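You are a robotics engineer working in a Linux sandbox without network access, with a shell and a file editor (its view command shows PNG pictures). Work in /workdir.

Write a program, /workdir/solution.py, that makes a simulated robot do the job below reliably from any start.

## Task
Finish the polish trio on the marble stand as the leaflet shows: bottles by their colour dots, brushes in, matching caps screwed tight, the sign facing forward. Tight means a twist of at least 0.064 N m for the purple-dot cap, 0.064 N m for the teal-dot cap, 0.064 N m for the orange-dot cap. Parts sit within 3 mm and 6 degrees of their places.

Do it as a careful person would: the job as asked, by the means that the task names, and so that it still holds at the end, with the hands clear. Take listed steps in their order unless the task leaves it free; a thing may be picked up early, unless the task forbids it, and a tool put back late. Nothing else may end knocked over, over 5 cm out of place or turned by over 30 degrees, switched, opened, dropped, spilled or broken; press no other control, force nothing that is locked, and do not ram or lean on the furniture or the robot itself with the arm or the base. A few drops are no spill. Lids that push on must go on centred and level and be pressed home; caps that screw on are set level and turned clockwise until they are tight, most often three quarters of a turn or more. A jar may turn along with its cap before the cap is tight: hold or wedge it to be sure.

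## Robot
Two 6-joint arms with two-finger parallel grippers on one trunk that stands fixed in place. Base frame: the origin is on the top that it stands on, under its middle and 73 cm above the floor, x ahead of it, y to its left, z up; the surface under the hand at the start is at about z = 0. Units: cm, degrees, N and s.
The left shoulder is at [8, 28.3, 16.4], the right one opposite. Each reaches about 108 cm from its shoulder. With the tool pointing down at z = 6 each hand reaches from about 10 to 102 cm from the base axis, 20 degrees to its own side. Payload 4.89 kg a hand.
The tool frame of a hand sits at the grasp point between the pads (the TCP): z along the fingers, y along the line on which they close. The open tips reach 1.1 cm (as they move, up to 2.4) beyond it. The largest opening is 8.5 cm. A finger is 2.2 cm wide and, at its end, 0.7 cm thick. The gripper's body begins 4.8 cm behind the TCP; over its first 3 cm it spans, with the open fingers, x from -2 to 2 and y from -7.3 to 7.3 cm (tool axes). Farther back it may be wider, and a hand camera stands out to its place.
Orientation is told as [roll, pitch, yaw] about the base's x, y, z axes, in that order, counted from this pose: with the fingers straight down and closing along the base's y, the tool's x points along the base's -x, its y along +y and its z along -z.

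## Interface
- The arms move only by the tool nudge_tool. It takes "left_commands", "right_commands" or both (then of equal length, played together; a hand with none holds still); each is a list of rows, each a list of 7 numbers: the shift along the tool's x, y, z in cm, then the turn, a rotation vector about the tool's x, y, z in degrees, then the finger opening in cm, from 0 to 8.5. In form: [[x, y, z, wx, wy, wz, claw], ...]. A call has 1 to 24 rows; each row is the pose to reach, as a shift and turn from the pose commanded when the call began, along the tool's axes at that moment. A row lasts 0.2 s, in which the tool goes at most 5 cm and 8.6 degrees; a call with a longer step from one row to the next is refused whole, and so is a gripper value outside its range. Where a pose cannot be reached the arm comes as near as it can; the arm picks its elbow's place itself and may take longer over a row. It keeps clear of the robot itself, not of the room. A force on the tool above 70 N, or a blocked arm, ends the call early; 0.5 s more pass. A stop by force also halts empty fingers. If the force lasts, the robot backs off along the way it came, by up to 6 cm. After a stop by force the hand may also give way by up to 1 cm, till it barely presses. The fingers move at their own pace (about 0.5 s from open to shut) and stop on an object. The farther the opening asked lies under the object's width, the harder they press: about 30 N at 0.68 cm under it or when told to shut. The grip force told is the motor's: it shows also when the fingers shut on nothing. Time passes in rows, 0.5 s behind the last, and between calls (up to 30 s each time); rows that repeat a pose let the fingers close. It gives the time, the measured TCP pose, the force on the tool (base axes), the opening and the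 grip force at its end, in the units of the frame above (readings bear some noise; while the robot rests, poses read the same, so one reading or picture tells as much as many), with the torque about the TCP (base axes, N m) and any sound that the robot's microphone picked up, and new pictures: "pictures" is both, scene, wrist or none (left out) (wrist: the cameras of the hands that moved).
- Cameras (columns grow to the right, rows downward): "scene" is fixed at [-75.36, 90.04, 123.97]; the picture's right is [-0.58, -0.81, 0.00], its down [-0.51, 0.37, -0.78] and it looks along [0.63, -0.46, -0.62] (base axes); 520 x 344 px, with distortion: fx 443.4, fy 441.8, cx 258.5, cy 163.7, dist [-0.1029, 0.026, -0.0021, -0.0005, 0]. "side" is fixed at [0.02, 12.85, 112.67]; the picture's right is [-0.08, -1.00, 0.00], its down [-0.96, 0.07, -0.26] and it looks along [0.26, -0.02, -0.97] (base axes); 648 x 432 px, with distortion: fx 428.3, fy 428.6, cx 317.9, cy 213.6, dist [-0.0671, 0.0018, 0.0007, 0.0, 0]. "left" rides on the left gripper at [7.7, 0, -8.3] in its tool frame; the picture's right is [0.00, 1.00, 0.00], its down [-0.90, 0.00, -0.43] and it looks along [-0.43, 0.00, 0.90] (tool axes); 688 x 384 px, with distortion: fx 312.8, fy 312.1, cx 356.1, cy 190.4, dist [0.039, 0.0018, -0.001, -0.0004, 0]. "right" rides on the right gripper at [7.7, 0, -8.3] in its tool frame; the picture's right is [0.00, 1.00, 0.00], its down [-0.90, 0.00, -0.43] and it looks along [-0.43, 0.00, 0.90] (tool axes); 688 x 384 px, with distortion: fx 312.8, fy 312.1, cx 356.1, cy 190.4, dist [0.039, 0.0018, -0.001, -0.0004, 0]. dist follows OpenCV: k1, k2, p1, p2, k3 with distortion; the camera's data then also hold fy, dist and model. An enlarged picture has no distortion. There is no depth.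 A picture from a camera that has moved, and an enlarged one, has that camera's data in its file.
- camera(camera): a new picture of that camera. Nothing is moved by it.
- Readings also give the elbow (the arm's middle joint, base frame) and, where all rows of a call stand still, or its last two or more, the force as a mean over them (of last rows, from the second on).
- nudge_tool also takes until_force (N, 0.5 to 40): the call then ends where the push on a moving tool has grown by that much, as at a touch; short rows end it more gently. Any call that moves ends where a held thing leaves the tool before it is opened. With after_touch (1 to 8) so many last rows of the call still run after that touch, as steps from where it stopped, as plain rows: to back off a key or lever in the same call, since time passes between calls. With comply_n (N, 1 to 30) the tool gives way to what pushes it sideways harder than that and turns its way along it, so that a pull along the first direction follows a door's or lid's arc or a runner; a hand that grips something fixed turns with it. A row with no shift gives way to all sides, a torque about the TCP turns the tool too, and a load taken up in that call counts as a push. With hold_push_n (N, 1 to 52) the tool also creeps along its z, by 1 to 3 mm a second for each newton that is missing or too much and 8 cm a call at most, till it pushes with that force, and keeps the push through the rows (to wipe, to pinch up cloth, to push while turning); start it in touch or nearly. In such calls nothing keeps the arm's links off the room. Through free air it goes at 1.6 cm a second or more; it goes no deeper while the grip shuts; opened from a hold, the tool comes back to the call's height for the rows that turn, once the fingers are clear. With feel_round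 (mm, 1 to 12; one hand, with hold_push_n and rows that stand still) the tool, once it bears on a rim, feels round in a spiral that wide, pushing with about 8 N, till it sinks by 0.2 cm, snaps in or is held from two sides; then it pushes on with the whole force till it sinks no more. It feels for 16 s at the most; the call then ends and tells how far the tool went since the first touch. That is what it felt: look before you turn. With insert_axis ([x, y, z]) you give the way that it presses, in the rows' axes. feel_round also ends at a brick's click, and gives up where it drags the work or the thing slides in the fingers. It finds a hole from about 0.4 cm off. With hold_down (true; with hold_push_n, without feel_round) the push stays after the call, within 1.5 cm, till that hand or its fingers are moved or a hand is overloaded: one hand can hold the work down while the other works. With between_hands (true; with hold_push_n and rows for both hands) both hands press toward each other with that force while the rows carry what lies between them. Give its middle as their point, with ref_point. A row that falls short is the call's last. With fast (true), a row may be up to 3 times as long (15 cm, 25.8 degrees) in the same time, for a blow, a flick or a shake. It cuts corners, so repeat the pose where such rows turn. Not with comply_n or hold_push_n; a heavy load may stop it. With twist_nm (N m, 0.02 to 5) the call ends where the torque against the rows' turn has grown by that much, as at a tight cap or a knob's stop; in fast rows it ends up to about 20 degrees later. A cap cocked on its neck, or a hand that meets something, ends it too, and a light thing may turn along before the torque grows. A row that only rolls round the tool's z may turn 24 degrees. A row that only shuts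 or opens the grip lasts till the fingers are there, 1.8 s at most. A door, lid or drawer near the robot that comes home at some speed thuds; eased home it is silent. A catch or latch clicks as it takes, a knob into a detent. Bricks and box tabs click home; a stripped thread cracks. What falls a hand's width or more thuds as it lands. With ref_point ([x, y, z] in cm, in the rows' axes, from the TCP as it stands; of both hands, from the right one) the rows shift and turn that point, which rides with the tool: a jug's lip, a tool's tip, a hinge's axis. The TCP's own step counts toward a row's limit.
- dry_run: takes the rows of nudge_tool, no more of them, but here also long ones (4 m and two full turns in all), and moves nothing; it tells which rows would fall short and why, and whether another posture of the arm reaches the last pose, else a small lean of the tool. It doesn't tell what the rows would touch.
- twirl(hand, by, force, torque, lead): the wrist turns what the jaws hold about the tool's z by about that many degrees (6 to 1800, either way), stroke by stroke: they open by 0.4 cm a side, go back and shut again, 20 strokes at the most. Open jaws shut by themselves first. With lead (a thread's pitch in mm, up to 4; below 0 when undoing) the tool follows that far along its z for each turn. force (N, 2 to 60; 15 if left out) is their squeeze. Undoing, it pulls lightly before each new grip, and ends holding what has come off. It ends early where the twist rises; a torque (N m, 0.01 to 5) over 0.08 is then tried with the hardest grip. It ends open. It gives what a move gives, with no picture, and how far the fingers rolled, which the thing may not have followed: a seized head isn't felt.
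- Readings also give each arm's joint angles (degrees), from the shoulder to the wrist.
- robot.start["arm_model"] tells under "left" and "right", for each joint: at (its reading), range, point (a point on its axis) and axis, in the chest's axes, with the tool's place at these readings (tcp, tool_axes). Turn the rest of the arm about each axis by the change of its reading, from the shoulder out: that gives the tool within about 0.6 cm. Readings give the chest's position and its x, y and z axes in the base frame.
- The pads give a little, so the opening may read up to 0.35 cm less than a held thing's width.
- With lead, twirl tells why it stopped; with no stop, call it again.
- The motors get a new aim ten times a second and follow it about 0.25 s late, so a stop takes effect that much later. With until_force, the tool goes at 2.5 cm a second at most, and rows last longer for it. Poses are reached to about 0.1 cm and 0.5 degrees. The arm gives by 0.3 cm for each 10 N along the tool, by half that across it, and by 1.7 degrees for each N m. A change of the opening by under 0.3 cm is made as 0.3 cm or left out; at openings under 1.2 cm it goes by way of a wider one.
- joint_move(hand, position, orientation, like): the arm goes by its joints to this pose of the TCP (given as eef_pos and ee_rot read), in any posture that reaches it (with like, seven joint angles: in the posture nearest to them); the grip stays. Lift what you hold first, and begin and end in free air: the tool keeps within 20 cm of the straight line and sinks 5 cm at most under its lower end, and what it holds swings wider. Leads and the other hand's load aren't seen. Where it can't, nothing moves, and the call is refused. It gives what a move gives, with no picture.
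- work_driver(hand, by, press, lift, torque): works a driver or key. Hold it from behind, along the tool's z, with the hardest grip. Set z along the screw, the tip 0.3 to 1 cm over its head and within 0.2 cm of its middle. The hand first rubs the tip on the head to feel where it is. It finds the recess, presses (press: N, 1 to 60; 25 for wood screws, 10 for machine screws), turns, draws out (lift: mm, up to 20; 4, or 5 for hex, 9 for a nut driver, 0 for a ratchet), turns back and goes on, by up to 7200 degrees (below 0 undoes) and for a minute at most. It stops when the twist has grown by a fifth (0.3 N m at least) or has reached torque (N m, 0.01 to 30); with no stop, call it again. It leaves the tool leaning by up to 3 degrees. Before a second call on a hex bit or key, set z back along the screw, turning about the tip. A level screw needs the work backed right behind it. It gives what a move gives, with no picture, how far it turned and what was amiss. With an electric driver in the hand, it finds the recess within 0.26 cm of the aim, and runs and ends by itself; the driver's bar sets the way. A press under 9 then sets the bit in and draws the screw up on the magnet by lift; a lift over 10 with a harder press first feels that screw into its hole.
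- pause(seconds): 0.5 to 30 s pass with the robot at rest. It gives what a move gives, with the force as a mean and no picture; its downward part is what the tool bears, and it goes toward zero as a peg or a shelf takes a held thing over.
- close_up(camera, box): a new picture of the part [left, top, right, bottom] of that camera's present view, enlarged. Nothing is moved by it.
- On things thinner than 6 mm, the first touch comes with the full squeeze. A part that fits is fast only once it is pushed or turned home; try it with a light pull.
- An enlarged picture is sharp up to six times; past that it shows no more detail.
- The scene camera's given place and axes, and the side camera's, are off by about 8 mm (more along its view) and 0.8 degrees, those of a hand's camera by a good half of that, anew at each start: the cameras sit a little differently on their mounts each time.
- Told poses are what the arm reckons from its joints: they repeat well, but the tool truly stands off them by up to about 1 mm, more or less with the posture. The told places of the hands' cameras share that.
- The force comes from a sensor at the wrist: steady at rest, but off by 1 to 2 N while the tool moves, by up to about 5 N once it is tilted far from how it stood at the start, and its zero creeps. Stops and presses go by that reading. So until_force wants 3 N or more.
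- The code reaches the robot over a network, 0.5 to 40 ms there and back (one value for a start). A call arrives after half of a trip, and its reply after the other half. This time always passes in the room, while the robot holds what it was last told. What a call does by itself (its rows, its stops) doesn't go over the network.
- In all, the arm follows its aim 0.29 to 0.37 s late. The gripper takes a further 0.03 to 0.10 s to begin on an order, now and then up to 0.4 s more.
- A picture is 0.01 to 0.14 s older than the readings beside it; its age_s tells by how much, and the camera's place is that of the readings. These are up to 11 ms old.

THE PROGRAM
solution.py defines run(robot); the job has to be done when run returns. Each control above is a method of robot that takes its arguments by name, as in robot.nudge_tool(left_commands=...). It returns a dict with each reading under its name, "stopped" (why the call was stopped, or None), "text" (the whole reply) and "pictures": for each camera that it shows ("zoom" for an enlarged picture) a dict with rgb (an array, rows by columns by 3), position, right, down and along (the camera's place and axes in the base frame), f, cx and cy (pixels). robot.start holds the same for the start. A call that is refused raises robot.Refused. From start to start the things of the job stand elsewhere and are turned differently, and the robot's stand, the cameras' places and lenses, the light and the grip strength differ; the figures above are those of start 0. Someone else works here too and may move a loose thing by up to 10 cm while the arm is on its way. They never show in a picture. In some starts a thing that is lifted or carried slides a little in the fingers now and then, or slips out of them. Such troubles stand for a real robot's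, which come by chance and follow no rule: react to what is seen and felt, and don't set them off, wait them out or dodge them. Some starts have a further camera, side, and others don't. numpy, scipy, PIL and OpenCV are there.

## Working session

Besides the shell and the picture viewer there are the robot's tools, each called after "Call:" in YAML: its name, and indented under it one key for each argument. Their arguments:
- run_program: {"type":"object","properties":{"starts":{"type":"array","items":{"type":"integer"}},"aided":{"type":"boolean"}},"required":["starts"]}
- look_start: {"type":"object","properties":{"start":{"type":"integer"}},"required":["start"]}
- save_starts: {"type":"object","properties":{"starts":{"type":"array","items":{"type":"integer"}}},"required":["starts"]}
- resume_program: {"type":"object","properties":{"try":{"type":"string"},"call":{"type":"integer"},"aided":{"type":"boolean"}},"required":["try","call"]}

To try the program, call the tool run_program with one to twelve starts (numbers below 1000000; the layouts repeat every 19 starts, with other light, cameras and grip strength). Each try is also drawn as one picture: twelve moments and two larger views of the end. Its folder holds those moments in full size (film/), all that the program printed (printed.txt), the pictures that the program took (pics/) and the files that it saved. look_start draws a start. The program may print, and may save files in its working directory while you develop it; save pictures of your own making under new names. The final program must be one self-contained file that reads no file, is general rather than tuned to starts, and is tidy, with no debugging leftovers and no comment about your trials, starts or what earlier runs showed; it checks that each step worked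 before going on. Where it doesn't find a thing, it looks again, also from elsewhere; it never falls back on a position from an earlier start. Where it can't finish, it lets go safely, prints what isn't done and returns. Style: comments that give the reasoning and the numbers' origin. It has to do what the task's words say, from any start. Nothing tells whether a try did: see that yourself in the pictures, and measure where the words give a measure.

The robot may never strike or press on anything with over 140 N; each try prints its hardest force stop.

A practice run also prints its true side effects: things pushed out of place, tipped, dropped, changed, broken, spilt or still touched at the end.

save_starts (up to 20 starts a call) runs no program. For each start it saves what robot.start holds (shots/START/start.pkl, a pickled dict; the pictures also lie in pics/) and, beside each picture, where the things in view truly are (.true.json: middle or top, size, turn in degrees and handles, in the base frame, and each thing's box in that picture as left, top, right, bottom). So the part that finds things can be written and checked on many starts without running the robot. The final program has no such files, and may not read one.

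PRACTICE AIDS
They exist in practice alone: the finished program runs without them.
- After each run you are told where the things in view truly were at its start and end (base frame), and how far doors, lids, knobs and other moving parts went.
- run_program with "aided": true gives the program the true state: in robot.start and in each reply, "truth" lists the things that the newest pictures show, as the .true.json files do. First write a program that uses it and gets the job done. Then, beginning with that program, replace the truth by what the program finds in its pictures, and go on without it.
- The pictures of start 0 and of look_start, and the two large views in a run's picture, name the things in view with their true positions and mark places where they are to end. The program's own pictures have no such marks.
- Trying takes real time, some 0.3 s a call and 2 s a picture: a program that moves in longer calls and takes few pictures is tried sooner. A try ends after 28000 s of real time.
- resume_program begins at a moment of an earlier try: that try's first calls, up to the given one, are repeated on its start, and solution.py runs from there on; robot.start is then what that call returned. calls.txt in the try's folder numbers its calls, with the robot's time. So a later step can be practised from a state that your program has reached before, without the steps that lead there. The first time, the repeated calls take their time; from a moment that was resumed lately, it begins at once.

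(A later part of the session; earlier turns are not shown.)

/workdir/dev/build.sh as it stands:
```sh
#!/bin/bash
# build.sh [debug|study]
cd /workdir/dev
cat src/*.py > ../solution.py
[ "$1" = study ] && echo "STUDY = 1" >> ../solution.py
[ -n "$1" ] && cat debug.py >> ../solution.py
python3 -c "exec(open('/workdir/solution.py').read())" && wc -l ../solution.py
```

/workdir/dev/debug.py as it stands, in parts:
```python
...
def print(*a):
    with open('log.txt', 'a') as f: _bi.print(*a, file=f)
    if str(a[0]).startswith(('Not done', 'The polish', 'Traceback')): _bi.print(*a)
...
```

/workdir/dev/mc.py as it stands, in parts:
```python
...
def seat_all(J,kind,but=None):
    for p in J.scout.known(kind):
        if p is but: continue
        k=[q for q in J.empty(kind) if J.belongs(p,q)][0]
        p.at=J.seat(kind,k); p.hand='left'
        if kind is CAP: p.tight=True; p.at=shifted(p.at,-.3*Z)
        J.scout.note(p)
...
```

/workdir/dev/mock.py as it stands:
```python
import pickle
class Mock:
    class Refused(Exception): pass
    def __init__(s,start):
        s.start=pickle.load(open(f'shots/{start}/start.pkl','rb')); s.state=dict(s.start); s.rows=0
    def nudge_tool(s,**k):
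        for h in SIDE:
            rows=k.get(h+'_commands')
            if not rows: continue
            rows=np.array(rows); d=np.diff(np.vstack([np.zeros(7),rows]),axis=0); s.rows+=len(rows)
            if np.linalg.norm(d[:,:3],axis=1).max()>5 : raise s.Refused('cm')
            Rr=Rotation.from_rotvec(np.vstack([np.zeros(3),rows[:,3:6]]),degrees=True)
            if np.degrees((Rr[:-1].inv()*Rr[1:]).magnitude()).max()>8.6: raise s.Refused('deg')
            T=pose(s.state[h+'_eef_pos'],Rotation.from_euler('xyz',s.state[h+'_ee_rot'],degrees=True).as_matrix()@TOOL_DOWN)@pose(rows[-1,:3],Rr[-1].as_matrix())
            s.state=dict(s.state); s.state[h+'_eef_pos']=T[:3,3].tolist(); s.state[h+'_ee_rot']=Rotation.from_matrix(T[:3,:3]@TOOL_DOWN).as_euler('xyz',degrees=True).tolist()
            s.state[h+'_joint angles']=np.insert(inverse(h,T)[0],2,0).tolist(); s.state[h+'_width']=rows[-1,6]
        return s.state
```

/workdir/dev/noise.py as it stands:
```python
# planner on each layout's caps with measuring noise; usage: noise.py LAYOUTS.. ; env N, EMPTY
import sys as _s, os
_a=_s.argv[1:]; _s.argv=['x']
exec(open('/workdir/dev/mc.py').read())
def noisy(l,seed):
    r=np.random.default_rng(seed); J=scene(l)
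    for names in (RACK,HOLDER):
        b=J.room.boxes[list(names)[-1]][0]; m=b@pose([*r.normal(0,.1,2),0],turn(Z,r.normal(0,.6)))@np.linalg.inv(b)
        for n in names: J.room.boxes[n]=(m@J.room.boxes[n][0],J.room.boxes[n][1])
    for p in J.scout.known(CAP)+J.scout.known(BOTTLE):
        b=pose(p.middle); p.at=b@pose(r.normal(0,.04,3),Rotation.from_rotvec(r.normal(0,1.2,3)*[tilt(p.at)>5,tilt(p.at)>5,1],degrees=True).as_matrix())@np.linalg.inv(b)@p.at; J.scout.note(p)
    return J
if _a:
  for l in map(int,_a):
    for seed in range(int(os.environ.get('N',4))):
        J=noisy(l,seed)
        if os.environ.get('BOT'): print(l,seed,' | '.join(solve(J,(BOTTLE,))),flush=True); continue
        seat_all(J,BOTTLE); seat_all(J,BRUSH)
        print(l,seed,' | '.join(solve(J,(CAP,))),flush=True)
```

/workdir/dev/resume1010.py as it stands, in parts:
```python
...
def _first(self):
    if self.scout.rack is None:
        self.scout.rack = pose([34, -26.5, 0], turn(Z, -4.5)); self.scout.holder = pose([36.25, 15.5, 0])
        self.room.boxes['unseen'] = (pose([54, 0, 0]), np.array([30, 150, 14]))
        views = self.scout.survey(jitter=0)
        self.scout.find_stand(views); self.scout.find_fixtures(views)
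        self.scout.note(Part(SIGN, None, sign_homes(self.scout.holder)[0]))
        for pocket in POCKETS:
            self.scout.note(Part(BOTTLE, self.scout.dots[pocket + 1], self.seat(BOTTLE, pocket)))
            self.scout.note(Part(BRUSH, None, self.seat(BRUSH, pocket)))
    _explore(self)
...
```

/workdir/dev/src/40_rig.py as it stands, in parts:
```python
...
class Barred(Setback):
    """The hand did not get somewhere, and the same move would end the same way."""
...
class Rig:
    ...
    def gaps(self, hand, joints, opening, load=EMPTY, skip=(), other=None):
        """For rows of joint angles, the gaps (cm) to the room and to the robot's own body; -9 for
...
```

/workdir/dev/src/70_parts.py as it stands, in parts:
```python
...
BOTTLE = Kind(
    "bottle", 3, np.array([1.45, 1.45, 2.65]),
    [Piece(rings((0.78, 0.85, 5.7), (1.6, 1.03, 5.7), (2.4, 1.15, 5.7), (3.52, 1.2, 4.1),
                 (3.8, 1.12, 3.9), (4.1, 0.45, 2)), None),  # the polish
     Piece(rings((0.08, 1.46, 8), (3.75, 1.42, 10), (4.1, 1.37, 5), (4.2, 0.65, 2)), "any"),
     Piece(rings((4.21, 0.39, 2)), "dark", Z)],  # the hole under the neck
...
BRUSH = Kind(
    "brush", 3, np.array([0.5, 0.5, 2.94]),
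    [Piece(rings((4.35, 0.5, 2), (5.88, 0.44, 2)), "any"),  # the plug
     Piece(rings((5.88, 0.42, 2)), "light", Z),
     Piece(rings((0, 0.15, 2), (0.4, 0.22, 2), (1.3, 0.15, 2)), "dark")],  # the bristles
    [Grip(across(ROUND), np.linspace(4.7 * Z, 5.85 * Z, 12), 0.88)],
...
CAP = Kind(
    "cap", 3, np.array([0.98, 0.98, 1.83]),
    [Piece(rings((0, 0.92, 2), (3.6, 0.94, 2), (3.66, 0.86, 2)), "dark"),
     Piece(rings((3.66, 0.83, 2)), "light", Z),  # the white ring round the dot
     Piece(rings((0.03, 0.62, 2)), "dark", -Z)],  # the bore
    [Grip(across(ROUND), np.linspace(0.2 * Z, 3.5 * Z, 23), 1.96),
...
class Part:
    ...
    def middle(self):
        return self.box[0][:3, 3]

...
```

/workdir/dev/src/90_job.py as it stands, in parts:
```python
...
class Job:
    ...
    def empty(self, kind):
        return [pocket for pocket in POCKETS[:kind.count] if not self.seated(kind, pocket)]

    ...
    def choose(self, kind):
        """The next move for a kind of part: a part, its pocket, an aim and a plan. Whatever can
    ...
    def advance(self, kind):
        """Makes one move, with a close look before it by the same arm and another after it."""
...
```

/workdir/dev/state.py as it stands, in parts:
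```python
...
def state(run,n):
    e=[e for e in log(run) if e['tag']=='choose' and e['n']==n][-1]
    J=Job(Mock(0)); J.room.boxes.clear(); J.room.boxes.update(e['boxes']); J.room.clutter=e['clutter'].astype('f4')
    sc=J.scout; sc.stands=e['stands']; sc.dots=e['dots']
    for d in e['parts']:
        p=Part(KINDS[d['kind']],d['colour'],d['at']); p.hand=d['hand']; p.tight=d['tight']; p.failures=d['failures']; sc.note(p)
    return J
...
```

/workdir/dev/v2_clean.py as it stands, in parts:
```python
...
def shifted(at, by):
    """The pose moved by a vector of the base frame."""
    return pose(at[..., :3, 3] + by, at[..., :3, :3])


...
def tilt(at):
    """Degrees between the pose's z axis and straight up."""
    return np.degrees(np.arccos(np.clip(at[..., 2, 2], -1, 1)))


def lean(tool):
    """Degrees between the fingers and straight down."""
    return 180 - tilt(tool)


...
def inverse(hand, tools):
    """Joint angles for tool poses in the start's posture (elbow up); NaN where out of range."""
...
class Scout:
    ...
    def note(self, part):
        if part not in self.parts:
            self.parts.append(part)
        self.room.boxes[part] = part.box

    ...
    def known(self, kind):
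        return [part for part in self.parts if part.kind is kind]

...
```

```bash
cd /workdir; cat > dev/noise2.py <<'EOF'
# first move for each part with all others of its kind seated, under measuring noise
import sys as _s2
_b=_s2.argv[1:]; _s2.argv=['x']
exec(open('/workdir/dev/noise.py').read())
for l in map(int,_b):
    for kind in (BOTTLE,CAP):
        for i in range(3):
            out=[]
            for seed in range(6):
                J=noisy(l,seed); part=J.scout.known(kind)[i]; mid=part.middle; t=tilt(part.at)
                if kind is CAP: seat_all(J,BOTTLE); seat_all(J,BRUSH)
                seat_all(J,kind,part)
                try:
                    _,_,aim,plan=J.choose(kind); tl=part.at@plan.grasp
                    gs=J.rig.gaps(plan.hand,inverse(plan.hand,tl),plan.opening)[1][0]
                    out.append(f"{aim[:4]}{plan.hand[0]}{lean(tl):.0f}o{plan.opening-plan.width:.1f}"+(f"s{gs:.1f}" if gs<3.4 else ''))
                except Setback: out.append('!!')
                if seed==1 and all(o.startswith('seat') and o.endswith('o2.0') for o in out): break
            print(f'L{l}',part,mid.round(1),'tilt%.0f'%t,' '.join(out),flush=True)
EOF
export OMP_NUM_THREADS=1 OPENBLAS_NUM_THREADS=1
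nohup python3 dev/noise2.py 1 3 5 7 9 11 13 15 17 > /tmp/n1.txt 2>&1 &
nohup python3 dev/noise2.py 0 2 4 6 8 10 12 14 16 18 > /tmp/n2.txt 2>&1 &
wait
```

```text
Still running in the background as job /tmp/bash_jobs.1000/dc9871db1904 (pid 11809).
```

```bash
cat /tmp/n1.txt /tmp/n2.txt | grep -v "seat.[0-9]*o2.0 seat.[0-9]*o2.0$"
```

```text
L1 teal cap [ 19.2 -17.    1. ] tilt92 stanl36o2.0 stanl38o2.0 stanl37o2.0 stanl34o2.0 stanl38o2.0 stanl32o2.0
L1 orange cap [ 26.6 -38.2   1. ] tilt93 stanl39o2.0 stanl37o2.0 stanl38o2.0 stanl39o2.0 stanl35o2.0 stanl40o2.0
L1 purple cap [ 35.4 -16.3   1.3] tilt82 lay l7o2.0 stanl33o0.7 stanl45o0.7 stanl46o0.7 lay l10o2.0 stanl46o0.7
L3 teal cap [ 15.8 -23.3   1. ] tilt93 stanl32o2.0 stanl30o2.0 stanl30o2.0 stanl31o2.0 stanl29o2.0 stanl33o2.0
L3 orange cap [ 31.  -37.7   1. ] tilt91 stanr32o2.0 stanr31o2.0 stanr31o2.0 stanr32o2.0 stanr30o2.0 stanr31o2.0
L5 teal cap [ 16.7 -16.5   1.6] tilt89 lay l1o2.0 lay l1o2.0 lay l1o2.0 lay l0o2.0 lay l4o2.0 lay l2o2.0
L5 orange cap [ 25.4 -25.2   1.6] tilt90 stanl31o2.0 stanl29o2.0 stanl30o2.0 stanl30o2.0 stanl30o2.0 stanl30o2.0
L7 purple cap [ 29.5 -15.5   1. ] tilt89 lay l2o2.0 lay l1o2.0 lay l2o2.0 lay l19o2.0 lay l1o2.0 lay l2o2.0
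L7 orange cap [ 37.2 -38.7   1. ] tilt88 lay l1o2.0 lay l1o2.0 lay l1o2.0 lay l1o2.0 lay l4o2.0 stanr28o2.0
L7 teal cap [ 24.  -26.1   1.5] tilt91 stanl38o2.0 stanl29o2.0 stanl30o2.0 stanl29o2.0 stanl38o2.0 stanl38o2.0
L9 teal bottle [31.5 27.4  1.5] tilt90 lay l2o0.7 lay l4o0.7 lay l3o0.7 lay l2o0.7 lay l3o0.7 lay l1o0.7
L9 orange cap [ 28.2 -17.3   1.5] tilt103 lay l10o2.0 lay l8o2.0 lay l8o2.0 lay l4o2.0 lay l8o2.0 lay l6o2.0
L9 teal cap [ 14.7 -32.2   1. ] tilt92 lay l15o2.0 lay l14o2.0s3.4 lay l15o2.0 lay l16o2.0 lay l26o2.0 lay l17o2.0
L9 purple cap [ 27.3 -37.3   1. ] tilt91 lay l2o2.0 lay l1o2.0 lay l0o2.0 lay l2o2.0 lay l1o2.0 lay l1o2.0
L11 teal bottle [26.6 32.7  3.3] tilt0 seatl0o2.0s3.3 seatl0o2.0 seatl0o2.0s3.4 seatl0o2.0s3.4 seatl0o2.0s3.3 seatl0o2.0s3.3
L11 purple cap [24.5 -8.2  1.5] tilt92 stanl59o2.0 stanl60o2.0 stanl59o2.0 stanl49o2.0 stanl38o2.0 stanl47o2.0
L11 orange cap [ 13.7 -12.4   1. ] tilt92 stanl38o2.0 stanl37o2.0 stanl46o2.0 stanl54o2.0 stanl57o2.0 stanl39o2.0
L11 teal cap [18.1 -5.5  1. ] tilt90 lay l2o2.0 lay l1o2.0 lay l0o2.0 lay l2o2.0 lay l1o2.0 lay l1o2.0
L13 teal bottle [29.7 26.9  1.5] tilt90 stanl30o2.0 stanl28o2.0 stanl30o2.0 stanl30o2.0 stanl29o2.0 stanl30o2.0
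L13 orange bottle [16.7 14.4  1.5] tilt90 lay l2o2.0 lay l1o2.0 lay l1o2.0 lay l3o2.0 lay l1o2.0 lay l2o2.0
L13 purple cap [ 34.5 -20.5   1.6] tilt89 stanl38o2.0 stanl37o2.0 stanl44o2.0 stanl36o2.0 stanl44o2.0 stanl44o2.0
L13 teal cap [ 15.  -25.7   1. ] tilt92 stanl38o2.0 stanl37o2.0 stanl38o2.0 stanl31o2.0 stanl34o2.0 stanl32o2.0
L13 orange cap [ 30.1 -26.2   1.5] tilt91 stanl31o0.7 stanl31o0.7 stanl31o0.7 stanr32o0.7 stanr30o0.7 stanl31o0.7
L15 teal cap [ 28.6 -16.5   1.6] tilt93 stanl37o2.0 stanl46o2.0 stanl38o2.0 stanl42o2.0 stanl46o2.0 stanl48o2.0
L15 purple cap [31.8 -8.2  1.6] tilt90 stanl46o2.0 stanl38o2.0 stanl45o2.0 stanl37o2.0 stanl41o2.0 stanl30o2.0
L15 orange cap [ 24.3 -28.4   1. ] tilt91 lay l2o2.0 lay l1o2.0 lay l0o2.0 lay l2o2.0 lay l1o2.0 lay l1o2.0
L17 orange bottle [12.3  3.5  1.5] tilt90 lay l3o2.0 lay l3o2.0 lay l1o2.0 lay l2o2.0 lay l0o2.0 lay l1o2.0
L17 purple cap [ 30.1 -21.6   1. ] tilt93 stanl37o2.0 stanr31o2.0 stanr38o2.0 stanr34o2.0 stanr39o2.0 stanr33o2.0
L17 teal cap [ 10.4 -24.    1. ] tilt92 stanl39o2.0 stanl37o2.0 stanl46o2.0 stanl39o2.0 stanl35o2.0 stanl40o2.0
L17 orange cap [ 13.6 -32.9   1.6] tilt90 lay l14o2.0s3.1 lay l16o2.0s3.2 lay l15o2.0s3.2 lay l15o1.2s3.3 lay l15o2.0s3.1 lay l15o0.7s3.3
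L0 purple cap [ 28.1 -16.3   1. ] tilt90 lay l2o2.0 lay l0o2.0 lay l2o2.0 lay l11o1.2 lay l1o2.0 lay l2o2.0
L0 orange cap [ 26.3 -39.9   1. ] tilt91 lay l3o2.0 lay l1o2.0 lay l1o2.0 lay l3o2.0 lay l0o2.0 lay l1o2.0
L2 purple cap [ 34.5 -16.3   1. ] tilt91 lay l3o2.0 lay l2o2.0 lay l3o2.0 lay l3o2.0 lay l15o2.0 lay l2o2.0
L2 orange cap [  7.8 -22.3   1. ] tilt90 lay l6o2.0 lay l9o2.0 lay l8o2.0 lay l7o2.0 lay l8o2.0 lay l7o2.0
L4 orange bottle [9.2 0.9 2.7] tilt0 seatl23o2.0s2.5 seatl30o2.0s2.2 seatl23o2.0s2.4 seatl23o2.0s2.4 seatl23o2.0s2.6 seatl23o2.0s2.5
L4 purple cap [ 37.1 -19.7   1.7] tilt89 stanl39o2.0 stanl30o2.0 stanl29o2.0 stanl35o2.0 stanl37o2.0 stanl44o2.0
L4 teal cap [ 13.1 -24.1   1. ] tilt91 stanl60o2.0 stanl60o2.0 stanl46o2.0 stanl38o2.0 stanl57o2.0 stanl38o2.0
L4 orange cap [ 23.2 -39.7   1. ] tilt91 lay l14o2.0 lay l2o2.0 lay l1o2.0s3.3 lay l2o2.0s3.2 lay l1o2.0 lay l1o2.0s3.2
L6 orange cap [37.2  4.3  1. ] tilt90 lay l1o2.0 lay l1o2.0 lay l1o2.0 lay l1o2.0 lay l3o2.0 lay l2o2.0
L6 purple cap [ 16.2 -17.    1.3] tilt101 stanl42o2.0s1.5 stanl39o2.0s2.5 stanl41o2.0s2.2 stanl41o2.0s2.0 stanl40o2.0s2.2 stanl41o2.0s2.2
L8 teal bottle [16.1 30.2  1.5] tilt90 lay r2o2.0 lay r3o2.0 lay r2o2.0 lay r2o2.0 lay r2o2.0 lay r1o2.0s3.3
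L8 purple cap [ 32.9 -17.1   1.6] tilt92 lay l16o2.0 lay l15o2.0 lay l14o2.0 lay l4o2.0 lay l15o2.0 lay l14o2.0
L8 teal cap [ 14.8 -16.1   1. ] tilt89 lay l1o2.0 lay l1o2.0 lay l0o2.0 lay l0o2.0 lay l4o2.0 lay l2o2.0
L8 orange cap [ 20.8 -25.7   1.6] tilt90 stanl37o2.0 stanl39o2.0 stanl38o2.0 stanl39o2.0 stanl38o2.0 stanl38o2.0
L10 teal cap [ 18.  -21.8   1.1] tilt89 stanl39o2.0 stanl45o2.0 stanl46o2.0 stanl27o2.0 stanl45o2.0 stanl29o2.0
L10 purple cap [ 32.7 -19.1   1.6] tilt89 stanl37o2.0 stanl45o2.0 stanl44o2.0 stanl44o2.0 stanl41o2.0 stanl44o2.0
L10 orange cap [ 17.1 -35.1   1. ] tilt90 lay l13o2.0 lay l16o2.0 lay l15o2.0 lay l13o2.0 lay l15o2.0 lay l15o2.0
L12 purple bottle [33.5  6.4  2.4] tilt64 stanl19o2.0 stanl19o2.0 stanl25o2.0 stanl12o2.0 stanl18o2.0 stanl19o2.0
L12 teal cap [ 19.4 -14.6   1. ] tilt88 stanl52o2.0 stanl54o2.0 stanl38o2.0 stanl53o2.0 stanl47o2.0 stanl51o2.0
L12 orange cap [ 14.5 -29.2   0.9] tilt90 stanl59o2.0 stanl40o2.0 stanl38o2.0 stanl61o2.0 stanl54o2.0 stanl60o2.0
L14 purple cap [ 35.3 -17.9   1.7] tilt91 stanl38o2.0 stanl45o2.0 stanl51o2.0 stanl47o2.0 stanl38o2.0 stanl46o2.0
L14 orange cap [ 41.8 -32.8   1.1] tilt89 lay l1o2.0 lay l1o2.0 lay l1o2.0 lay l1o2.0 lay l4o2.0 lay l2o2.0
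L14 teal cap [ 15.  -13.5   1. ] tilt91 stanl60o2.0 stanl47o2.0 stanl46o2.0 stanl39o2.0 stanl39o2.0 stanl38o2.0
L16 orange bottle [ 6.3 -6.1  2.6] tilt0 seatl23o2.0s2.4 seatl22o2.0s2.4 seatl23o2.0s2.4 seatl23o2.0s2.4 seatl23o2.0s2.5 seatl23o2.0s2.5
L16 teal cap [ 21.8 -29.1   1.6] tilt88 lay l1o2.0 lay l1o2.0 lay l1o2.0 lay l1o2.0 lay l4o2.0 lay l2o2.0
L16 orange cap [ 19.7 -36.1   1.6] tilt91 lay l13o2.0 lay l1o2.0 lay l15o2.0 lay l13o2.0 lay l1o2.0 lay l14o2.0
L18 teal cap [ 19.7 -18.5   1. ] tilt93 stanl44o2.0 stanl46o2.0 stanl38o2.0 stanl42o2.0 stanl46o2.0 stanl48o2.0
L18 orange cap [ 27.8 -28.1   1.6] tilt93 stanl39o2.0 stanl37o2.0 stanl38o2.0 stanl38o2.0 stanl36o2.0 stanl40o2.0
L18 purple cap [ 36. -11.   1.] tilt90 lay l2o2.0 lay l2o2.0 lay l0o2.0 lay l2o2.0 lay l1o2.0 lay l1o2.0
```

```bash
cd /workdir; cat > dev/halt.py <<'EOF'
# a robot that halts whenever the self gap at the pick is under LIMIT: does the ban lead on?
import sys as _s2
_b=_s2.argv[1:]; _s2.argv=['x']
exec(open('/workdir/dev/noise.py').read())
for a in _b:
    l,name,LIMIT=a.split(','); l=int(l); LIMIT=float(LIMIT)
    for seed in range(2):
        J=noisy(l,seed); part=[p for p in J.scout.parts if str(p).replace(' ','')==name][0]; kind=part.kind
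        if kind is CAP: seat_all(J,BOTTLE); seat_all(J,BRUSH)
        seat_all(J,kind,part); out=[]
        for _ in range(14):
            if not J.empty(kind): break
            try: _,_,aim,plan=J.choose(kind)
            except Setback: out.append('!!'); continue
            tl=part.at@plan.grasp; gs=J.rig.gaps(plan.hand,inverse(plan.hand,tl),plan.opening)[1][0]
            out.append(f"{aim[:4]}{plan.hand[0]}{lean(tl):.0f}s{gs:.1f}")
            if gs<LIMIT: part.failures+=[(plan.hand,tl)]*2; out[-1]+='X'; continue
            part.at=plan.target; part.hand=plan.hand
            if kind is CAP and aim=="seat": part.tight=True; part.at=shifted(part.at,-.3*Z)
            J.scout.note(part)
        print(a,' '.join(out),flush=True)
EOF
export OMP_NUM_THREADS=1 OPENBLAS_NUM_THREADS=1
python3 dev/halt.py 4,orangebottle,2.8 16,orangebottle,2.8 6,purplecap,3.4 > /tmp/n1.txt 2>&1 &
python3 dev/halt.py 17,orangecap,3.4 9,tealcap,3.6 11,tealbottle,3.4 > /tmp/n2.txt 2>&1; wait; cat /tmp/n1.txt /tmp/n2.txt
```

```text
Still running in the background as job /tmp/bash_jobs.1000/4ee173e7105b (pid 12030).
```

```bash
cat /tmp/n1.txt /tmp/n2.txt
```

```text
4,orangebottle,2.8 seatl23s2.5X seatr23s2.5X lay l60s2.1X lay r45s2.2X dragl15s2.3X dragl15s2.3X dragr60s1.5X dragr45s1.5X dragr60s2.0X dragl45s2.1X dragl30s1.6X dragl15s1.8X dragl15s1.6X dragr45s1.6X
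4,orangebottle,2.8 seatl30s2.2X seatr30s2.2X lay l60s2.0X lay r45s2.1X dragl15s2.3X dragl15s2.3X dragl60s1.7X dragr45s1.5X dragr45s1.5X dragl45s2.4X dragl45s1.5X dragl15s1.6X dragl15s1.7X dragl15s1.7X
16,orangebottle,2.8 seatl23s2.4X seatr23s2.4X lay l60s2.0X lay r45s2.0X dragl15s1.5X dragl15s1.5X dragl60s1.9X dragl0s1.8X dragl30s1.8X dragl45s1.6X dragl15s1.4X dragl45s1.8X dragl60s1.6X !!
16,orangebottle,2.8 seatl22s2.4X seatr22s2.4X stanl45s1.6X stanl45s1.6X dragl15s1.5X dragl15s1.5X dragl60s2.0X dragl60s1.6X dragl0s1.8X dragl45s1.6X dragl15s1.5X !! seatl22s2.4X seatr22s2.4X
6,purplecap,3.4 stanl42s1.5X stanr58s3.0X lay l12s6.2 stanl30s5.9 seatl0s5.4
6,purplecap,3.4 stanl39s2.5X lay l9s6.2 stanl30s5.9 seatr0s5.9
17,orangecap,3.4 lay l14s3.1X lay l29s2.3X lay r44s2.2X lay l15s3.3X lay r44s2.2X lay l25s2.7X !! lay l14s3.1X lay l29s2.3X lay r44s2.2X lay l15s3.3X lay r44s2.2X lay l25s2.7X !!
17,orangecap,3.4 lay l16s3.2X lay l31s3.0X lay r45s2.1X lay l15s3.0X lay r45s2.1X lay l22s1.9X !! lay l16s3.2X lay l31s3.0X lay r45s2.1X lay l15s3.0X lay r45s2.1X lay l22s1.9X !!
9,tealcap,3.6 lay l15s3.5X lay r45s5.1 stanr45s3.6 seatr0s5.4
9,tealcap,3.6 lay l14s3.4X lay r44s5.0 stanr45s3.6 seatr0s3.5X seatr0s5.7
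11,tealbottle,3.4 seatl0s3.3X seatr0s5.8
11,tealbottle,3.4 seatl0s3.4
```

```bash
cd /workdir/dev; ./build.sh debug; sed 's/pose(\[34, -26.5, 0\], turn(Z, -4.5))/pose([28.5, -25.5, 0])/; s/pose(\[36.25, 15.5, 0\])/pose([29.8, 16.5, 0], turn(Z, -10))/' resume1010.py >> ../solution.py; cat >> ../solution.py <<'EOF'
SELF_MARGIN = 0.6
EOF
tail -25 ../solution.py | head -8
```

```text
2202 ../solution.py
_wrap(Job, 'choose', None, _choose_before)
# ---- resume: the fixtures are known, bottles and brushes are seated
_explore = Job.explore
def _first(self):
    if self.scout.rack is None:
        self.scout.rack = pose([28.5, -25.5, 0]); self.scout.holder = pose([29.8, 16.5, 0], turn(Z, -10))
        self.room.boxes['unseen'] = (pose([54, 0, 0]), np.array([30, 150, 14]))
        views = self.scout.survey(jitter=0)
```

Call:
resume_program:
  try: "032_start1035"
  call: 399

```text
start 1035: the program ran to its end; ended at 928 s after 46 calls; force stops 0; side effects: none; picture: runs/034_start1035/film.png
truly, at the start (base frame, cm): open polish bottle middle [28.9, 16.3, 3.3], turned -31.0 degrees; polish brush middle [33.5, -21.3, 4.4], turned -90.0 degrees; open polish bottle middle [31.5, 27.4, 1.5], turned -148.0 degrees; polish brush middle [33.5, -25.5, 4.4], turned -90.0 degrees; open polish bottle middle [13.3, 1.3, 2.7], turned -68.0 degrees; polish brush middle [33.5, -29.7, 4.4], turned -90.0 degrees; header sign middle [36.7, 15.3, 6.4], turned -100.0 degrees; purple-dot cap middle [28.1, -17.3, 1.4], turned 67.0 degrees; teal-dot cap middle [14.7, -32.3, 1.0], turned 55.0 degrees; orange-dot cap middle [27.3, -37.2, 1.0], turned -135.0 degrees; leaflet middle [54.9, -6.2, 13.3], turned -91.0 degrees; swatch stick middle [34.9, 34.8, 1.8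], turned -89.0 degrees; swatch stick middle [29.1, 35.9, 1.8], turned -54.0 degrees; swatch stick middle [27.6, 34.8, 1.8], turned -91.0 degrees; bottle board middle [29.8, 16.5, 1.3], turned -100.0 degrees; leaflet middle [53.4, 56.5, 13.3], turned -90.0 degrees
truly, at the end (base frame, cm): open polish bottle middle [25.0, 0.5, 4.1], turned -90.0 degrees; polish brush middle [25.0, 0.5, 5.3], turned -90.0 degrees; open polish bottle middle [25.1, -5.1, 4.1], turned 1.0 degrees; polish brush middle [25.0, -10.7, 5.3], turned -90.0 degrees; open polish bottle middle [25.1, -10.7, 4.1], turned 1.0 degrees; polish brush middle [25.1, -5.1, 5.3], turned -75.0 degrees; header sign middle [36.7, 15.3, 6.4], turned -100.0 degrees; purple-dot cap middle [28.1, -17.3, 1.4], turned 71.0 degrees; teal-dot cap middle [14.7, -32.3, 1.0], turned 55.0 degrees; orange-dot cap middle [27.3, -37.2, 1.0], turned -135.0 degrees
truly, parts that move: window sash turns from 0 (shut) to 80 (open) degrees: 0 at the start, 0 to 0 on the way, 0 at the end
Not done: the whole job
```

```bash
cd /workdir; cat runs/034_start1035/log.txt | cut -c1-220; cat runs/034_start1035/printed.txt
```

```text
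[22 888s] survey 8
Stopping: the right camera could not be calibrated
Not done: the whole job
[44 928s] END cpu 3
Not done: the whole job
```

```bash
cd /workdir/dev; ./build.sh debug; cat >> ../solution.py <<'EOF'
SELF_MARGIN = 0.5
EOF
```

```text
2202 ../solution.py
```

Call:
run_program:
  starts: [1035,1024]

```text
start 1035: the program ran to its end; ended at 1583 s after 664 calls; force stops 0; side effects: none; picture: runs/035_start1035/film.png
truly, at the start (base frame, cm): open polish bottle middle [28.9, 16.3, 3.3], turned -31.0 degrees; polish brush middle [33.5, -21.3, 4.4], turned -90.0 degrees; open polish bottle middle [31.5, 27.4, 1.5], turned -148.0 degrees; polish brush middle [33.5, -25.5, 4.4], turned -90.0 degrees; open polish bottle middle [13.3, 1.3, 2.7], turned -68.0 degrees; polish brush middle [33.5, -29.7, 4.4], turned -90.0 degrees; header sign middle [36.7, 15.3, 6.4], turned -100.0 degrees; purple-dot cap middle [28.1, -17.3, 1.4], turned 67.0 degrees; teal-dot cap middle [14.7, -32.3, 1.0], turned 55.0 degrees; orange-dot cap middle [27.3, -37.2, 1.0], turned -135.0 degrees; leaflet middle [54.9, -6.2, 13.3], turned -91.0 degrees; swatch stick middle [34.9, 34.8, 1.8], turned -89.0 degrees; swatch stick middle [29.1, 35.9, 1.8], turned -54.0 degrees; swatch stick middle [27.6, 34.8, 1.8], turned -91.0 degrees; bottle board middle [29.8, 16.5, 1.3], turned -100.0 degrees; leaflet middle [53.4, 56.5, 13.3], turned -90.0 degrees
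truly, at the end (base frame, cm): open polish bottle middle [25.1, 0.6, 4.1], turned -90.0 degrees; polish brush middle [25.0, 0.6, 5.3], turned -75.0 degrees; open polish bottle middle [25.0, -5.0, 4.1], turned -92.0 degrees; polish brush middle [25.1, -10.6, 5.3], turned -93.0 degrees; open polish bottle middle [25.1, -10.5, 4.1], turned -2.0 degrees; polish brush middle [24.9, -5.1, 5.3], turned -76.0 degrees; header sign middle [28.9, -5.0, 7.2], turned -90.0 degrees; purple-dot cap middle [25.1, 0.6, 7.5], turned 102.0 degrees; teal-dot cap middle [25.0, -5.0, 7.5], turned 155.0 degrees; orange-dot cap middle [25.1, -10.5, 7.5], turned -117.0 degrees
The polish trio is finished.

start 1024: the program ran to its end; ended at 1485 s after 623 calls; force stops 0; side effects: none; picture: runs/035_start1024/film.png
truly, at the start (base frame, cm): open polish bottle middle [28.6, 4.7, 3.3], turned -135.0 degrees; polish brush middle [30.8, -32.0, 4.4], turned -118.0 degrees; open polish bottle middle [27.4, 14.6, 3.3], turned -103.0 degrees; polish brush middle [28.9, -35.7, 4.4], turned -118.0 degrees; open polish bottle middle [12.4, 3.6, 1.5], turned -109.0 degrees; polish brush middle [26.9, -39.4, 4.4], turned -118.0 degrees; header sign middle [34.8, 9.5, 6.4], turned -97.0 degrees; purple-dot cap middle [30.2, -21.6, 1.0], turned -149.0 degrees; teal-dot cap middle [10.5, -24.1, 1.0], turned 152.0 degrees; orange-dot cap middle [13.7, -33.0, 1.6], turned -80.0 degrees; leaflet middle [55.0, -10.9, 13.3], turned -87.0 degrees; swatch stick middle [34.9, 29.8, 1.8], turned -89.0 degrees; swatch stick middle [31.3, 29.8, 1.8], turned -90.0 degrees; leaflet middle [53.4, 51.5, 13.3], turned -90.0 degrees; swatch stick middle [27.6, 29.8, 1.8], turned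 -91.0 degrees; bottle board middle [27.9, 10.3, 1.3], turned -97.0 degrees
truly, at the end (base frame, cm): open polish bottle middle [25.0, -4.4, 4.1], turned 176.0 degrees; polish brush middle [25.0, -4.4, 5.3], turned -106.0 degrees; open polish bottle middle [24.9, -9.9, 4.1], turned -89.0 degrees; polish brush middle [24.9, -15.5, 5.3], turned -106.0 degrees; open polish bottle middle [25.0, -15.6, 4.1], turned 89.0 degrees; polish brush middle [24.9, -10.0, 5.3], turned -110.0 degrees; header sign middle [28.9, -10.0, 7.2], turned -91.0 degrees; purple-dot cap middle [25.0, -4.4, 7.5], turned -98.0 degrees; teal-dot cap middle [24.9, -9.9, 7.5], turned 84.0 degrees; orange-dot cap middle [25.0, -15.6, 7.5], turned -140.0 degrees
The polish trio is finished.
```

```bash
cd /workdir; for s in 1035 1024; do grep "MOVE\|DRAG\|Trying\|NOTE\|SOUND\|ADJ\|turn \|stopped" runs/035_start$s/log.txt | cut -c1-170; echo; done
```

```text
[92 169s] MOVE purple bottle -> seat left score=4.41 lean 0/0 open 4.9 grasp [-0.2   0.    4.33] target [25.1   0.62  1.47]
[115 216s] MOVE orange bottle -> seat left score=4.34 lean 0/0 open 4.9 grasp [ 0.2  -0.    4.33] target [ 25.08 -10.58   1.47]
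[139 261s] MOVE teal bottle -> lay down left score=5.08 lean 1/0 open 4.9 grasp [-1.63  0.    2.7 ] target [12.67 -1.71  1.45]
[163 321s] MOVE teal bottle -> stand up left score=3.61 lean 44/45 open 4.9 grasp [-1.37  0.    3.47] target [14. -4.  0.]
[190 380s] MOVE teal bottle -> seat left score=4.45 lean 0/0 open 4.9 grasp [-0.2   0.    4.33] target [25.09 -4.98  1.47]
[222 451s] MOVE brush -> seat left score=4.70 lean 0/0 open 2.9 grasp [0.   0.   7.27] target [25.13 -5.06  2.47]
[258 534s] MOVE brush -> seat left score=4.75 lean 0/0 open 2.9 grasp [0.   0.   7.27] target [ 25.11 -10.59   2.47]
[288 607s] MOVE brush -> seat left score=4.73 lean 0/0 open 2.9 grasp [0.   0.   7.27] target [25.13  0.68  2.47]
[313 664s] MOVE cap -> lay down left score=5.57 lean 16/0 open 4.0 grasp [-2.29  0.    1.85] target [ 14.   -17.83   0.98]
[337 727s] MOVE purple cap -> stand up left score=3.29 lean 45/45 open 4.0 grasp [-1.83  0.    3.68] target [14. -4.  0.]
[363 796s] MOVE purple cap -> seat left score=4.75 lean 0/0 open 4.0 grasp [0.   0.   3.69] target [25.19  0.65  6.07]
   [380] nudge_tool stopped: stopped in row 3 (left hand): it sank and bears again, or is held from two sides; the commanded pose is now the measured one
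   [381] twirl: fingers rolled: 550.0 | strokes: 5 | stopped: the twist at the wrist rose to the torque asked for
[389 880s] MOVE teal cap -> lay down left score=5.55 lean 15/0 open 5.7 grasp [-1.94 -0.52  1.83] target [ 15.83 -12.     0.98]
[420 986s] MOVE teal cap -> stand up right score=3.34 lean 46/45 open 4.0 grasp [-1.83  0.    3.68] target [14.  0.  0.]
[447 1050s] MOVE teal cap -> seat right score=4.73 lean 0/0 open 4.0 grasp [0.   0.   3.69] target [25.13 -5.07  6.01]
   [464] twirl: fingers rolled: 558.0 | strokes: 6 | stopped: the twist at the wrist rose to the torque asked for
[472 1144s] MOVE orange cap -> lay down left score=5.66 lean 1/0 open 4.0 grasp [-2.29  0.    1.85] target [14.   -4.17  0.98]
[497 1212s] MOVE orange cap -> stand up left score=3.27 lean 46/45 open 4.0 grasp [-1.83  0.    3.68] target [14.  0.  0.]
[523 1274s] MOVE orange cap -> seat left score=4.74 lean 0/0 open 4.0 grasp [0.   0.   3.69] target [ 25.11 -10.62   6.07]
   [540] twirl: fingers rolled: 537.0 | strokes: 5 | stopped: the twist at the wrist rose to the torque asked for
[557 1382s]    turn teal bottle yaw=175.7 
[557 1382s] ADJUST teal bottle by 3.9
[575 1413s]    turn teal bottle yaw=178.5 
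[584 1426s]    turn orange bottle yaw=-94.0 
[584 1426s] ADJUST orange bottle by 3.6
[603 1469s]    turn orange bottle yaw=-91.4 
[611 1482s]    turn purple bottle yaw=84.4 
[611 1482s] ADJUST purple bottle by 5.2
[630 1512s]    turn purple bottle yaw=89.2 
[640 1535s] MOVE sign -> seat right score=4.89 lean 0/0 open 2.3 grasp [0.   0.   9.13] target [29.   -5.01  1.41]

[88 163s] MOVE purple bottle -> seat left score=4.41 lean 0/0 open 4.9 grasp [-0.   -0.2   4.33] target [25.01 -4.38  1.42]
[112 219s] MOVE teal bottle -> seat left score=4.40 lean 0/0 open 4.9 grasp [-0.2   0.    4.33] target [25.   -9.98  1.42]
[134 269s] MOVE orange bottle -> lay down left score=5.43 lean 0/0 open 4.9 grasp [-1.63  0.    2.1 ] target [16.29 -8.67  1.45]
[154 323s] MOVE orange bottle -> stand up left score=2.62 lean 45/45 open 4.9 grasp [-1.44  0.    2.97] target [ 14. -16.   0.]
   [156] NOTE left hand out of reach, approached as far as the arm can: row 15 (row 15: the arm would meet the other arm; short by 1.0 cm and 2.0 degrees)
   [158] NOTE left hand out of reach, approached as far as the arm can: row 3 (row 3: the arm would meet the other arm; short by 0.3 cm and 0.0 degrees)
   [160] NOTE left hand out of reach, approached as far as the arm can: row 1 (row 1: the arm would meet the other arm; short by 0.8 cm and 2.0 degrees)
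Trying again: the orange bottle: nudge_tool was refused: row 1 steps farther than a row can; nothing moved
[166 344s] MOVE orange bottle -> stand up left score=1.81 lean 37/52 open 4.9 grasp [-1.53  0.    3.28] target [26.  14.   0.6]
[193 405s] MOVE orange bottle -> seat left score=4.10 lean 0/0 open 4.9 grasp [ 0.2  -0.    4.33] target [ 24.99 -15.65   1.42]
[226 480s] MOVE brush -> seat left score=4.65 lean 0/0 open 2.9 grasp [0.   0.   7.27] target [ 24.94 -10.04   2.42]
[259 558s] MOVE brush -> seat left score=4.71 lean 0/0 open 2.9 grasp [0.   0.   7.27] target [ 24.93 -15.68   2.42]
[292 636s] MOVE brush -> seat left score=4.69 lean 0/0 open 2.9 grasp [0.   0.   7.27] target [24.96 -4.48  2.42]
[324 716s] MOVE purple cap -> stand up right score=2.96 lean 37/53 open 4.0 grasp [-1.81  0.    3.24] target [14. -4.  0.] side [-0.19 -0.46  0.  ]
[352 778s] MOVE purple cap -> seat right score=4.74 lean 0/0 open 4.0 grasp [0.   0.   3.69] target [24.95 -4.48  5.97]
   [370] twirl: fingers rolled: 552.0 | strokes: 6 | stopped: the twist at the wrist rose to the torque asked for
[378 876s] MOVE teal cap -> stand up left score=3.21 lean 45/45 open 4.0 grasp [-1.83  0.    3.68] target [ 14. -10.   0.]
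[406 954s] MOVE teal cap -> seat left score=4.77 lean 0/0 open 4.0 grasp [0.   0.   3.69] target [ 24.93 -10.15   6.02]
   [423] nudge_tool stopped: stopped in row 3 (left hand): it sank and bears again, or is held from two sides; the commanded pose is now the measured one
   [424] twirl: fingers rolled: 533.0 | strokes: 5 | stopped: the twist at the wrist rose to the torque asked for
[432 1042s] MOVE cap -> lay down left score=4.38 lean 15/15 open 4.0 grasp [-2.04  0.    0.06] target [14.   -8.17  0.98]
[452 1105s] MOVE orange cap -> stand up left score=3.28 lean 45/45 open 4.0 grasp [-1.83  0.    3.68] target [14. -4.  0.]
[478 1172s] MOVE orange cap -> seat left score=4.73 lean 0/0 open 4.0 grasp [0.   0.   3.69] target [ 24.93 -15.74   6.02]
   [496] twirl: fingers rolled: 523.0 | strokes: 5 | stopped: the twist at the wrist rose to the torque asked for
[517 1299s]    turn teal bottle yaw=-96.5 
[517 1299s] ADJUST teal bottle by 6.1
[535 1331s]    turn teal bottle yaw=-89.6 
[544 1346s]    turn orange bottle yaw=-2.8 
[544 1346s] ADJUST orange bottle by 2.5
[563 1378s]    turn orange bottle yaw=0.2 
[571 1389s]    turn purple bottle yaw=-91.4 
[579 1403s] MOVE sign -> seat left score=4.90 lean 0/0 open 2.3 grasp [0.   0.   9.13] target [ 28.9  -10.12   1.42]
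   [595] nudge_tool stopped: stopped in row 3 (left hand): it sank and bears again, or is held from two sides; the commanded pose is now the measured one
[605 1452s] ADJUST sign by 0.0
```

```bash
cd /workdir; cat > dev/t5.py <<'EOF'
__name__='x'
exec(open('/workdir/dev/plan_test.py').read())
exec(open('/workdir/dev/state.py').read())
J=state('033_start1027',254)
def inspect(p,h=None): p.hand=h; J.scout.note(p); return True
J.scout.inspect=inspect; J.scout.follow_stand=lambda h:None
def move(part,plan):
    print('  ',part,plan.goal.name,plan.hand,'%.0f'%lean(part.at@plan.grasp))
    if part.colour=='teal' and plan.goal.name=='stand up' and part.middle[1]<-16: raise Barred('short')
    part.at=plan.target
    if plan.goal.name=='seat': part.tight=True; part.at=shifted(part.at,-.3*Z)
J.handler.move=move
for _ in range(16):
    if not J.empty(CAP): break
    try: J.advance(CAP)
    except Setback as e: print('   ->',e)
EOF
python3 dev/t5.py; grep -l "slipped\|left the" runs/*/printed.txt runs/*/log.txt 2>/dev/null; grep -h "slipped\|left the" runs/*/printed.txt runs/*/log.txt | cut -c1-160; ls -d runs/* | wc -l; grep -l "finished" runs/*/printed.txt | wc -l
```

```text
   teal cap stand up left 38
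   -> the teal cap: short
   orange cap stand up left 38
   orange cap seat left 0
   teal cap stand up left 38
   -> the teal cap: short
   purple cap lay down left 9
   purple cap stand up left 38
   purple cap seat left 0
   teal cap lay down right 1
   teal cap stand up left 60
   teal cap seat right 0
runs/023_start33/log.txt
runs/024_start20/log.txt
runs/024_start21/log.txt
runs/024_start33/log.txt
runs/030_start17/log.txt
   [825] nudge_tool stopped: stopped in row 5 (right hand): the held thing left the tool; the commanded pose is now the measured one
   [825] NOTE stopped in row 5 (right hand): the held thing left the tool; the commanded pose is now the measured one
Trying again: the purple bottle is gone: the arm did not arrive: the held thing left the tool
Trying again: the purple bottle is gone: the arm did not arrive: the held thing left the tool
Trying again: the teal cap is gone: the arm did not arrive: the held thing left the tool
Trying again: the purple bottle: the arm did not arrive: the held thing left the tool
Trying again: the purple bottle is gone: the arm did not arrive: the held thing left the tool
Trying again: the teal cap: the arm did not arrive: the held thing left the tool
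Trying again: the purple bottle is gone: the arm did not arrive: the held thing left the tool
Trying again: the purple bottle is gone: the arm did not arrive: the held thing left the tool
Trying again: the purple cap is gone: the arm did not arrive: the held thing left the tool
   [221] nudge_tool stopped: stopped in row 5 (right hand): the held thing left the tool; the commanded pose is now the measured one
   [221] NOTE stopped in row 5 (right hand): the held thing left the tool; the commanded pose is now the measured one
Stopping: the sign: the arm did not arrive: stopped in row 5 (right hand): the held thing left the tool; the commanded pose is now the measured one
102
54
```

```bash
cd /workdir/dev; ./build.sh; cp ../solution.py v3_clean.py; rm -rf src_v3; cp -r src src_v3; awk 'length>100{print FILENAME": "FNR}' ../solution.py; python3 -m pyflakes ../solution.py 2>&1 | head; grep -n "DEV ONLY\|_wrap\|open(" ../solution.py; diff v2_clean.py v3_clean.py | head -150
```

```text
2086 ../solution.py
python3.13: No module named pyflakes
362a363,366
> class Barred(Setback):
>     """The hand did not get somewhere, and the same move would end the same way."""
> 
> 
456c460
<             raise Setback("the arm fell short")
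---
>             raise Barred("the arm fell short")
1036,1039c1040,1045
<     def failed_like(self, tool):
<         """How many of the failed grasps lay within about 6 cm and 30 degrees of a tool pose."""
<         return sum(np.exp(-(cm / 6) ** 2 - (degrees / 30) ** 2)
<                    for cm, degrees in (gap(tool, failed) for _, failed in self.failures))
---
>     def distrust(self, tool):
>         """How many of the failed grasps lay within about 6 cm and 30 degrees of a tool pose. One
>         failure may be chance; two rule the pose out."""
>         count = sum(np.exp(-(cm / 6) ** 2 - (degrees / 30) ** 2)
>                     for cm, degrees in (gap(tool, failed) for _, failed in self.failures))
>         return count if count < 1.5 else np.inf
1136,1138c1142,1145
< def way_out(room, part):
<     """The level sidestep, made SKIM cm up, after which a part can be lifted freely. One that
<     lies under the rack's bar would hook the rack; one that sits in a hole has to go straight."""
---
> def ways_out(room, part):
>     """The level sidesteps, made SKIM cm up, after which a part can be lifted freely: the best one,
>     then the shorter ones that bring it no nearer to anything than it is. A part under the rack's
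>     bar would hook the rack; one that sits in a hole has to go straight."""
1140c1147
<         return np.zeros(3)
---
>         return np.zeros((1, 3))
1149,1150c1156,1158
<     rubs = (sliding < np.minimum(space(np.zeros(3)), FINGER_MARGIN) - 0.05).any((1, 2))
<     rising = space(sidesteps[:, None] + np.outer(np.arange(0.5, 9), Z)).min((1, 2))
---
>     rising = space(sidesteps[:, None] + np.outer(np.arange(0.5, 9, 0.5), Z))
>     least = np.minimum(space(np.zeros(3)), FINGER_MARGIN) - 0.05
>     rubs, catches = (sliding < least).any((1, 2)), (rising < least).any((1, 2))
1152c1160,1163
<     return sidesteps[np.argmax(np.minimum(rising, 0.3) - 0.06 * length - 99 * rubs * length)]
---
>     score = np.minimum(rising.min((1, 2)), 0.3) - 0.06 * length - 99 * rubs * length
>     best, *rest = np.argsort(-score)
>     harmless = ~rubs & ~catches & (length < length[best] + 0.1)
>     return sidesteps[[best] + [other for other in rest if harmless[other]]]
1183,1184c1194,1196
< def complete(rig, part, plan, attitude):
<     """Checks a plan's grasp for the whole arm and chooses its target. None if there is none."""
---
> def complete(rig, part, plan, attitude, sidesteps):
>     """Checks a plan's grasp for the whole arm, and chooses its sidestep and its target. None if
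>     there is none."""
1196,1199c1208,1216
<     lifted = shifted(pick, plan.sidestep + np.outer(np.linspace(SKIM, height, 5), Z))
<     least = min(free(backed(pick, np.linspace(0, APPROACH, 6)), plan.opening).min(),
<                 free(lifted, width).min())
<     if least < FINGER_MARGIN:
---
>     way_in = free(backed(pick, np.linspace(0, APPROACH, 6)), plan.opening).min()
>     if way_in < FINGER_MARGIN:
>         return None
>     for sidestep in sidesteps:
>         lifted = shifted(pick, sidestep + np.outer(np.linspace(SKIM, height, 5), Z))
>         way_out = free(lifted, width).min()
>         if way_out >= FINGER_MARGIN:
>             break
>     else:
1218,1219c1235,1236
<             return plan._replace(score=plan.score + score[best] + min(least, 0.5),
<                                  target=targets[best])
---
>             return plan._replace(score=plan.score + score[best] + min(way_in, way_out, 0.5),
>                                  sidestep=sidestep, target=targets[best])
1227c1244
<     options, sidestep = [], way_out(rig.room, part)
---
>     options, sidesteps = [], ways_out(rig.room, part)
1234c1251,1252
<             if found:
---
>             distrust = part.distrust(part.at @ found[1]) if found else np.inf
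>             if distrust < np.inf:
1237,1240c1255,1257
<                 score = (found[0] - leans.sum() / 120 - slope
<                          - 0.8 * part.failed_like(part.at @ found[1]))
<                 options.append((Plan(score, goal, None, found[1], grip.width, found[2], sidestep,
<                                      None), attitude))
---
>                 score = found[0] - leans.sum() / 120 - slope - 0.8 * distrust
>                 options.append((Plan(score, goal, None, found[1], grip.width, found[2], None, None),
>                                 attitude))
1248c1265
<                      attitude) for hand in hands])
---
>                      attitude, sidesteps) for hand in hands])
1270,1271c1287,1289
<             if room.ball_gap(carried(tool, hand_bulk(opening)), [part]) > FINGER_MARGIN:
<                 yield min(share, 0.5) - lean(tool) / 300 - part.failed_like(tool), tool, opening
---
>             free = room.ball_gap(carried(tool, hand_bulk(opening)), [part]) > FINGER_MARGIN
>             if free and part.distrust(tool) < np.inf:
>                 yield min(share, 0.5) - lean(tool) / 300 - part.distrust(tool), tool, opening
1687c1705
<                 raise Setback("the fingers met something")
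---
>                 raise Barred("the fingers met something")
1973a1992,1993
>         for part in loose:  # all that was possible may have failed: it gets another chance
>             part.failures = []
1999c2019
<             part.failures.append((hand, tool))
---
>             part.failures += [(hand, tool)] * (2 if isinstance(trouble, Barred) else 1)
```

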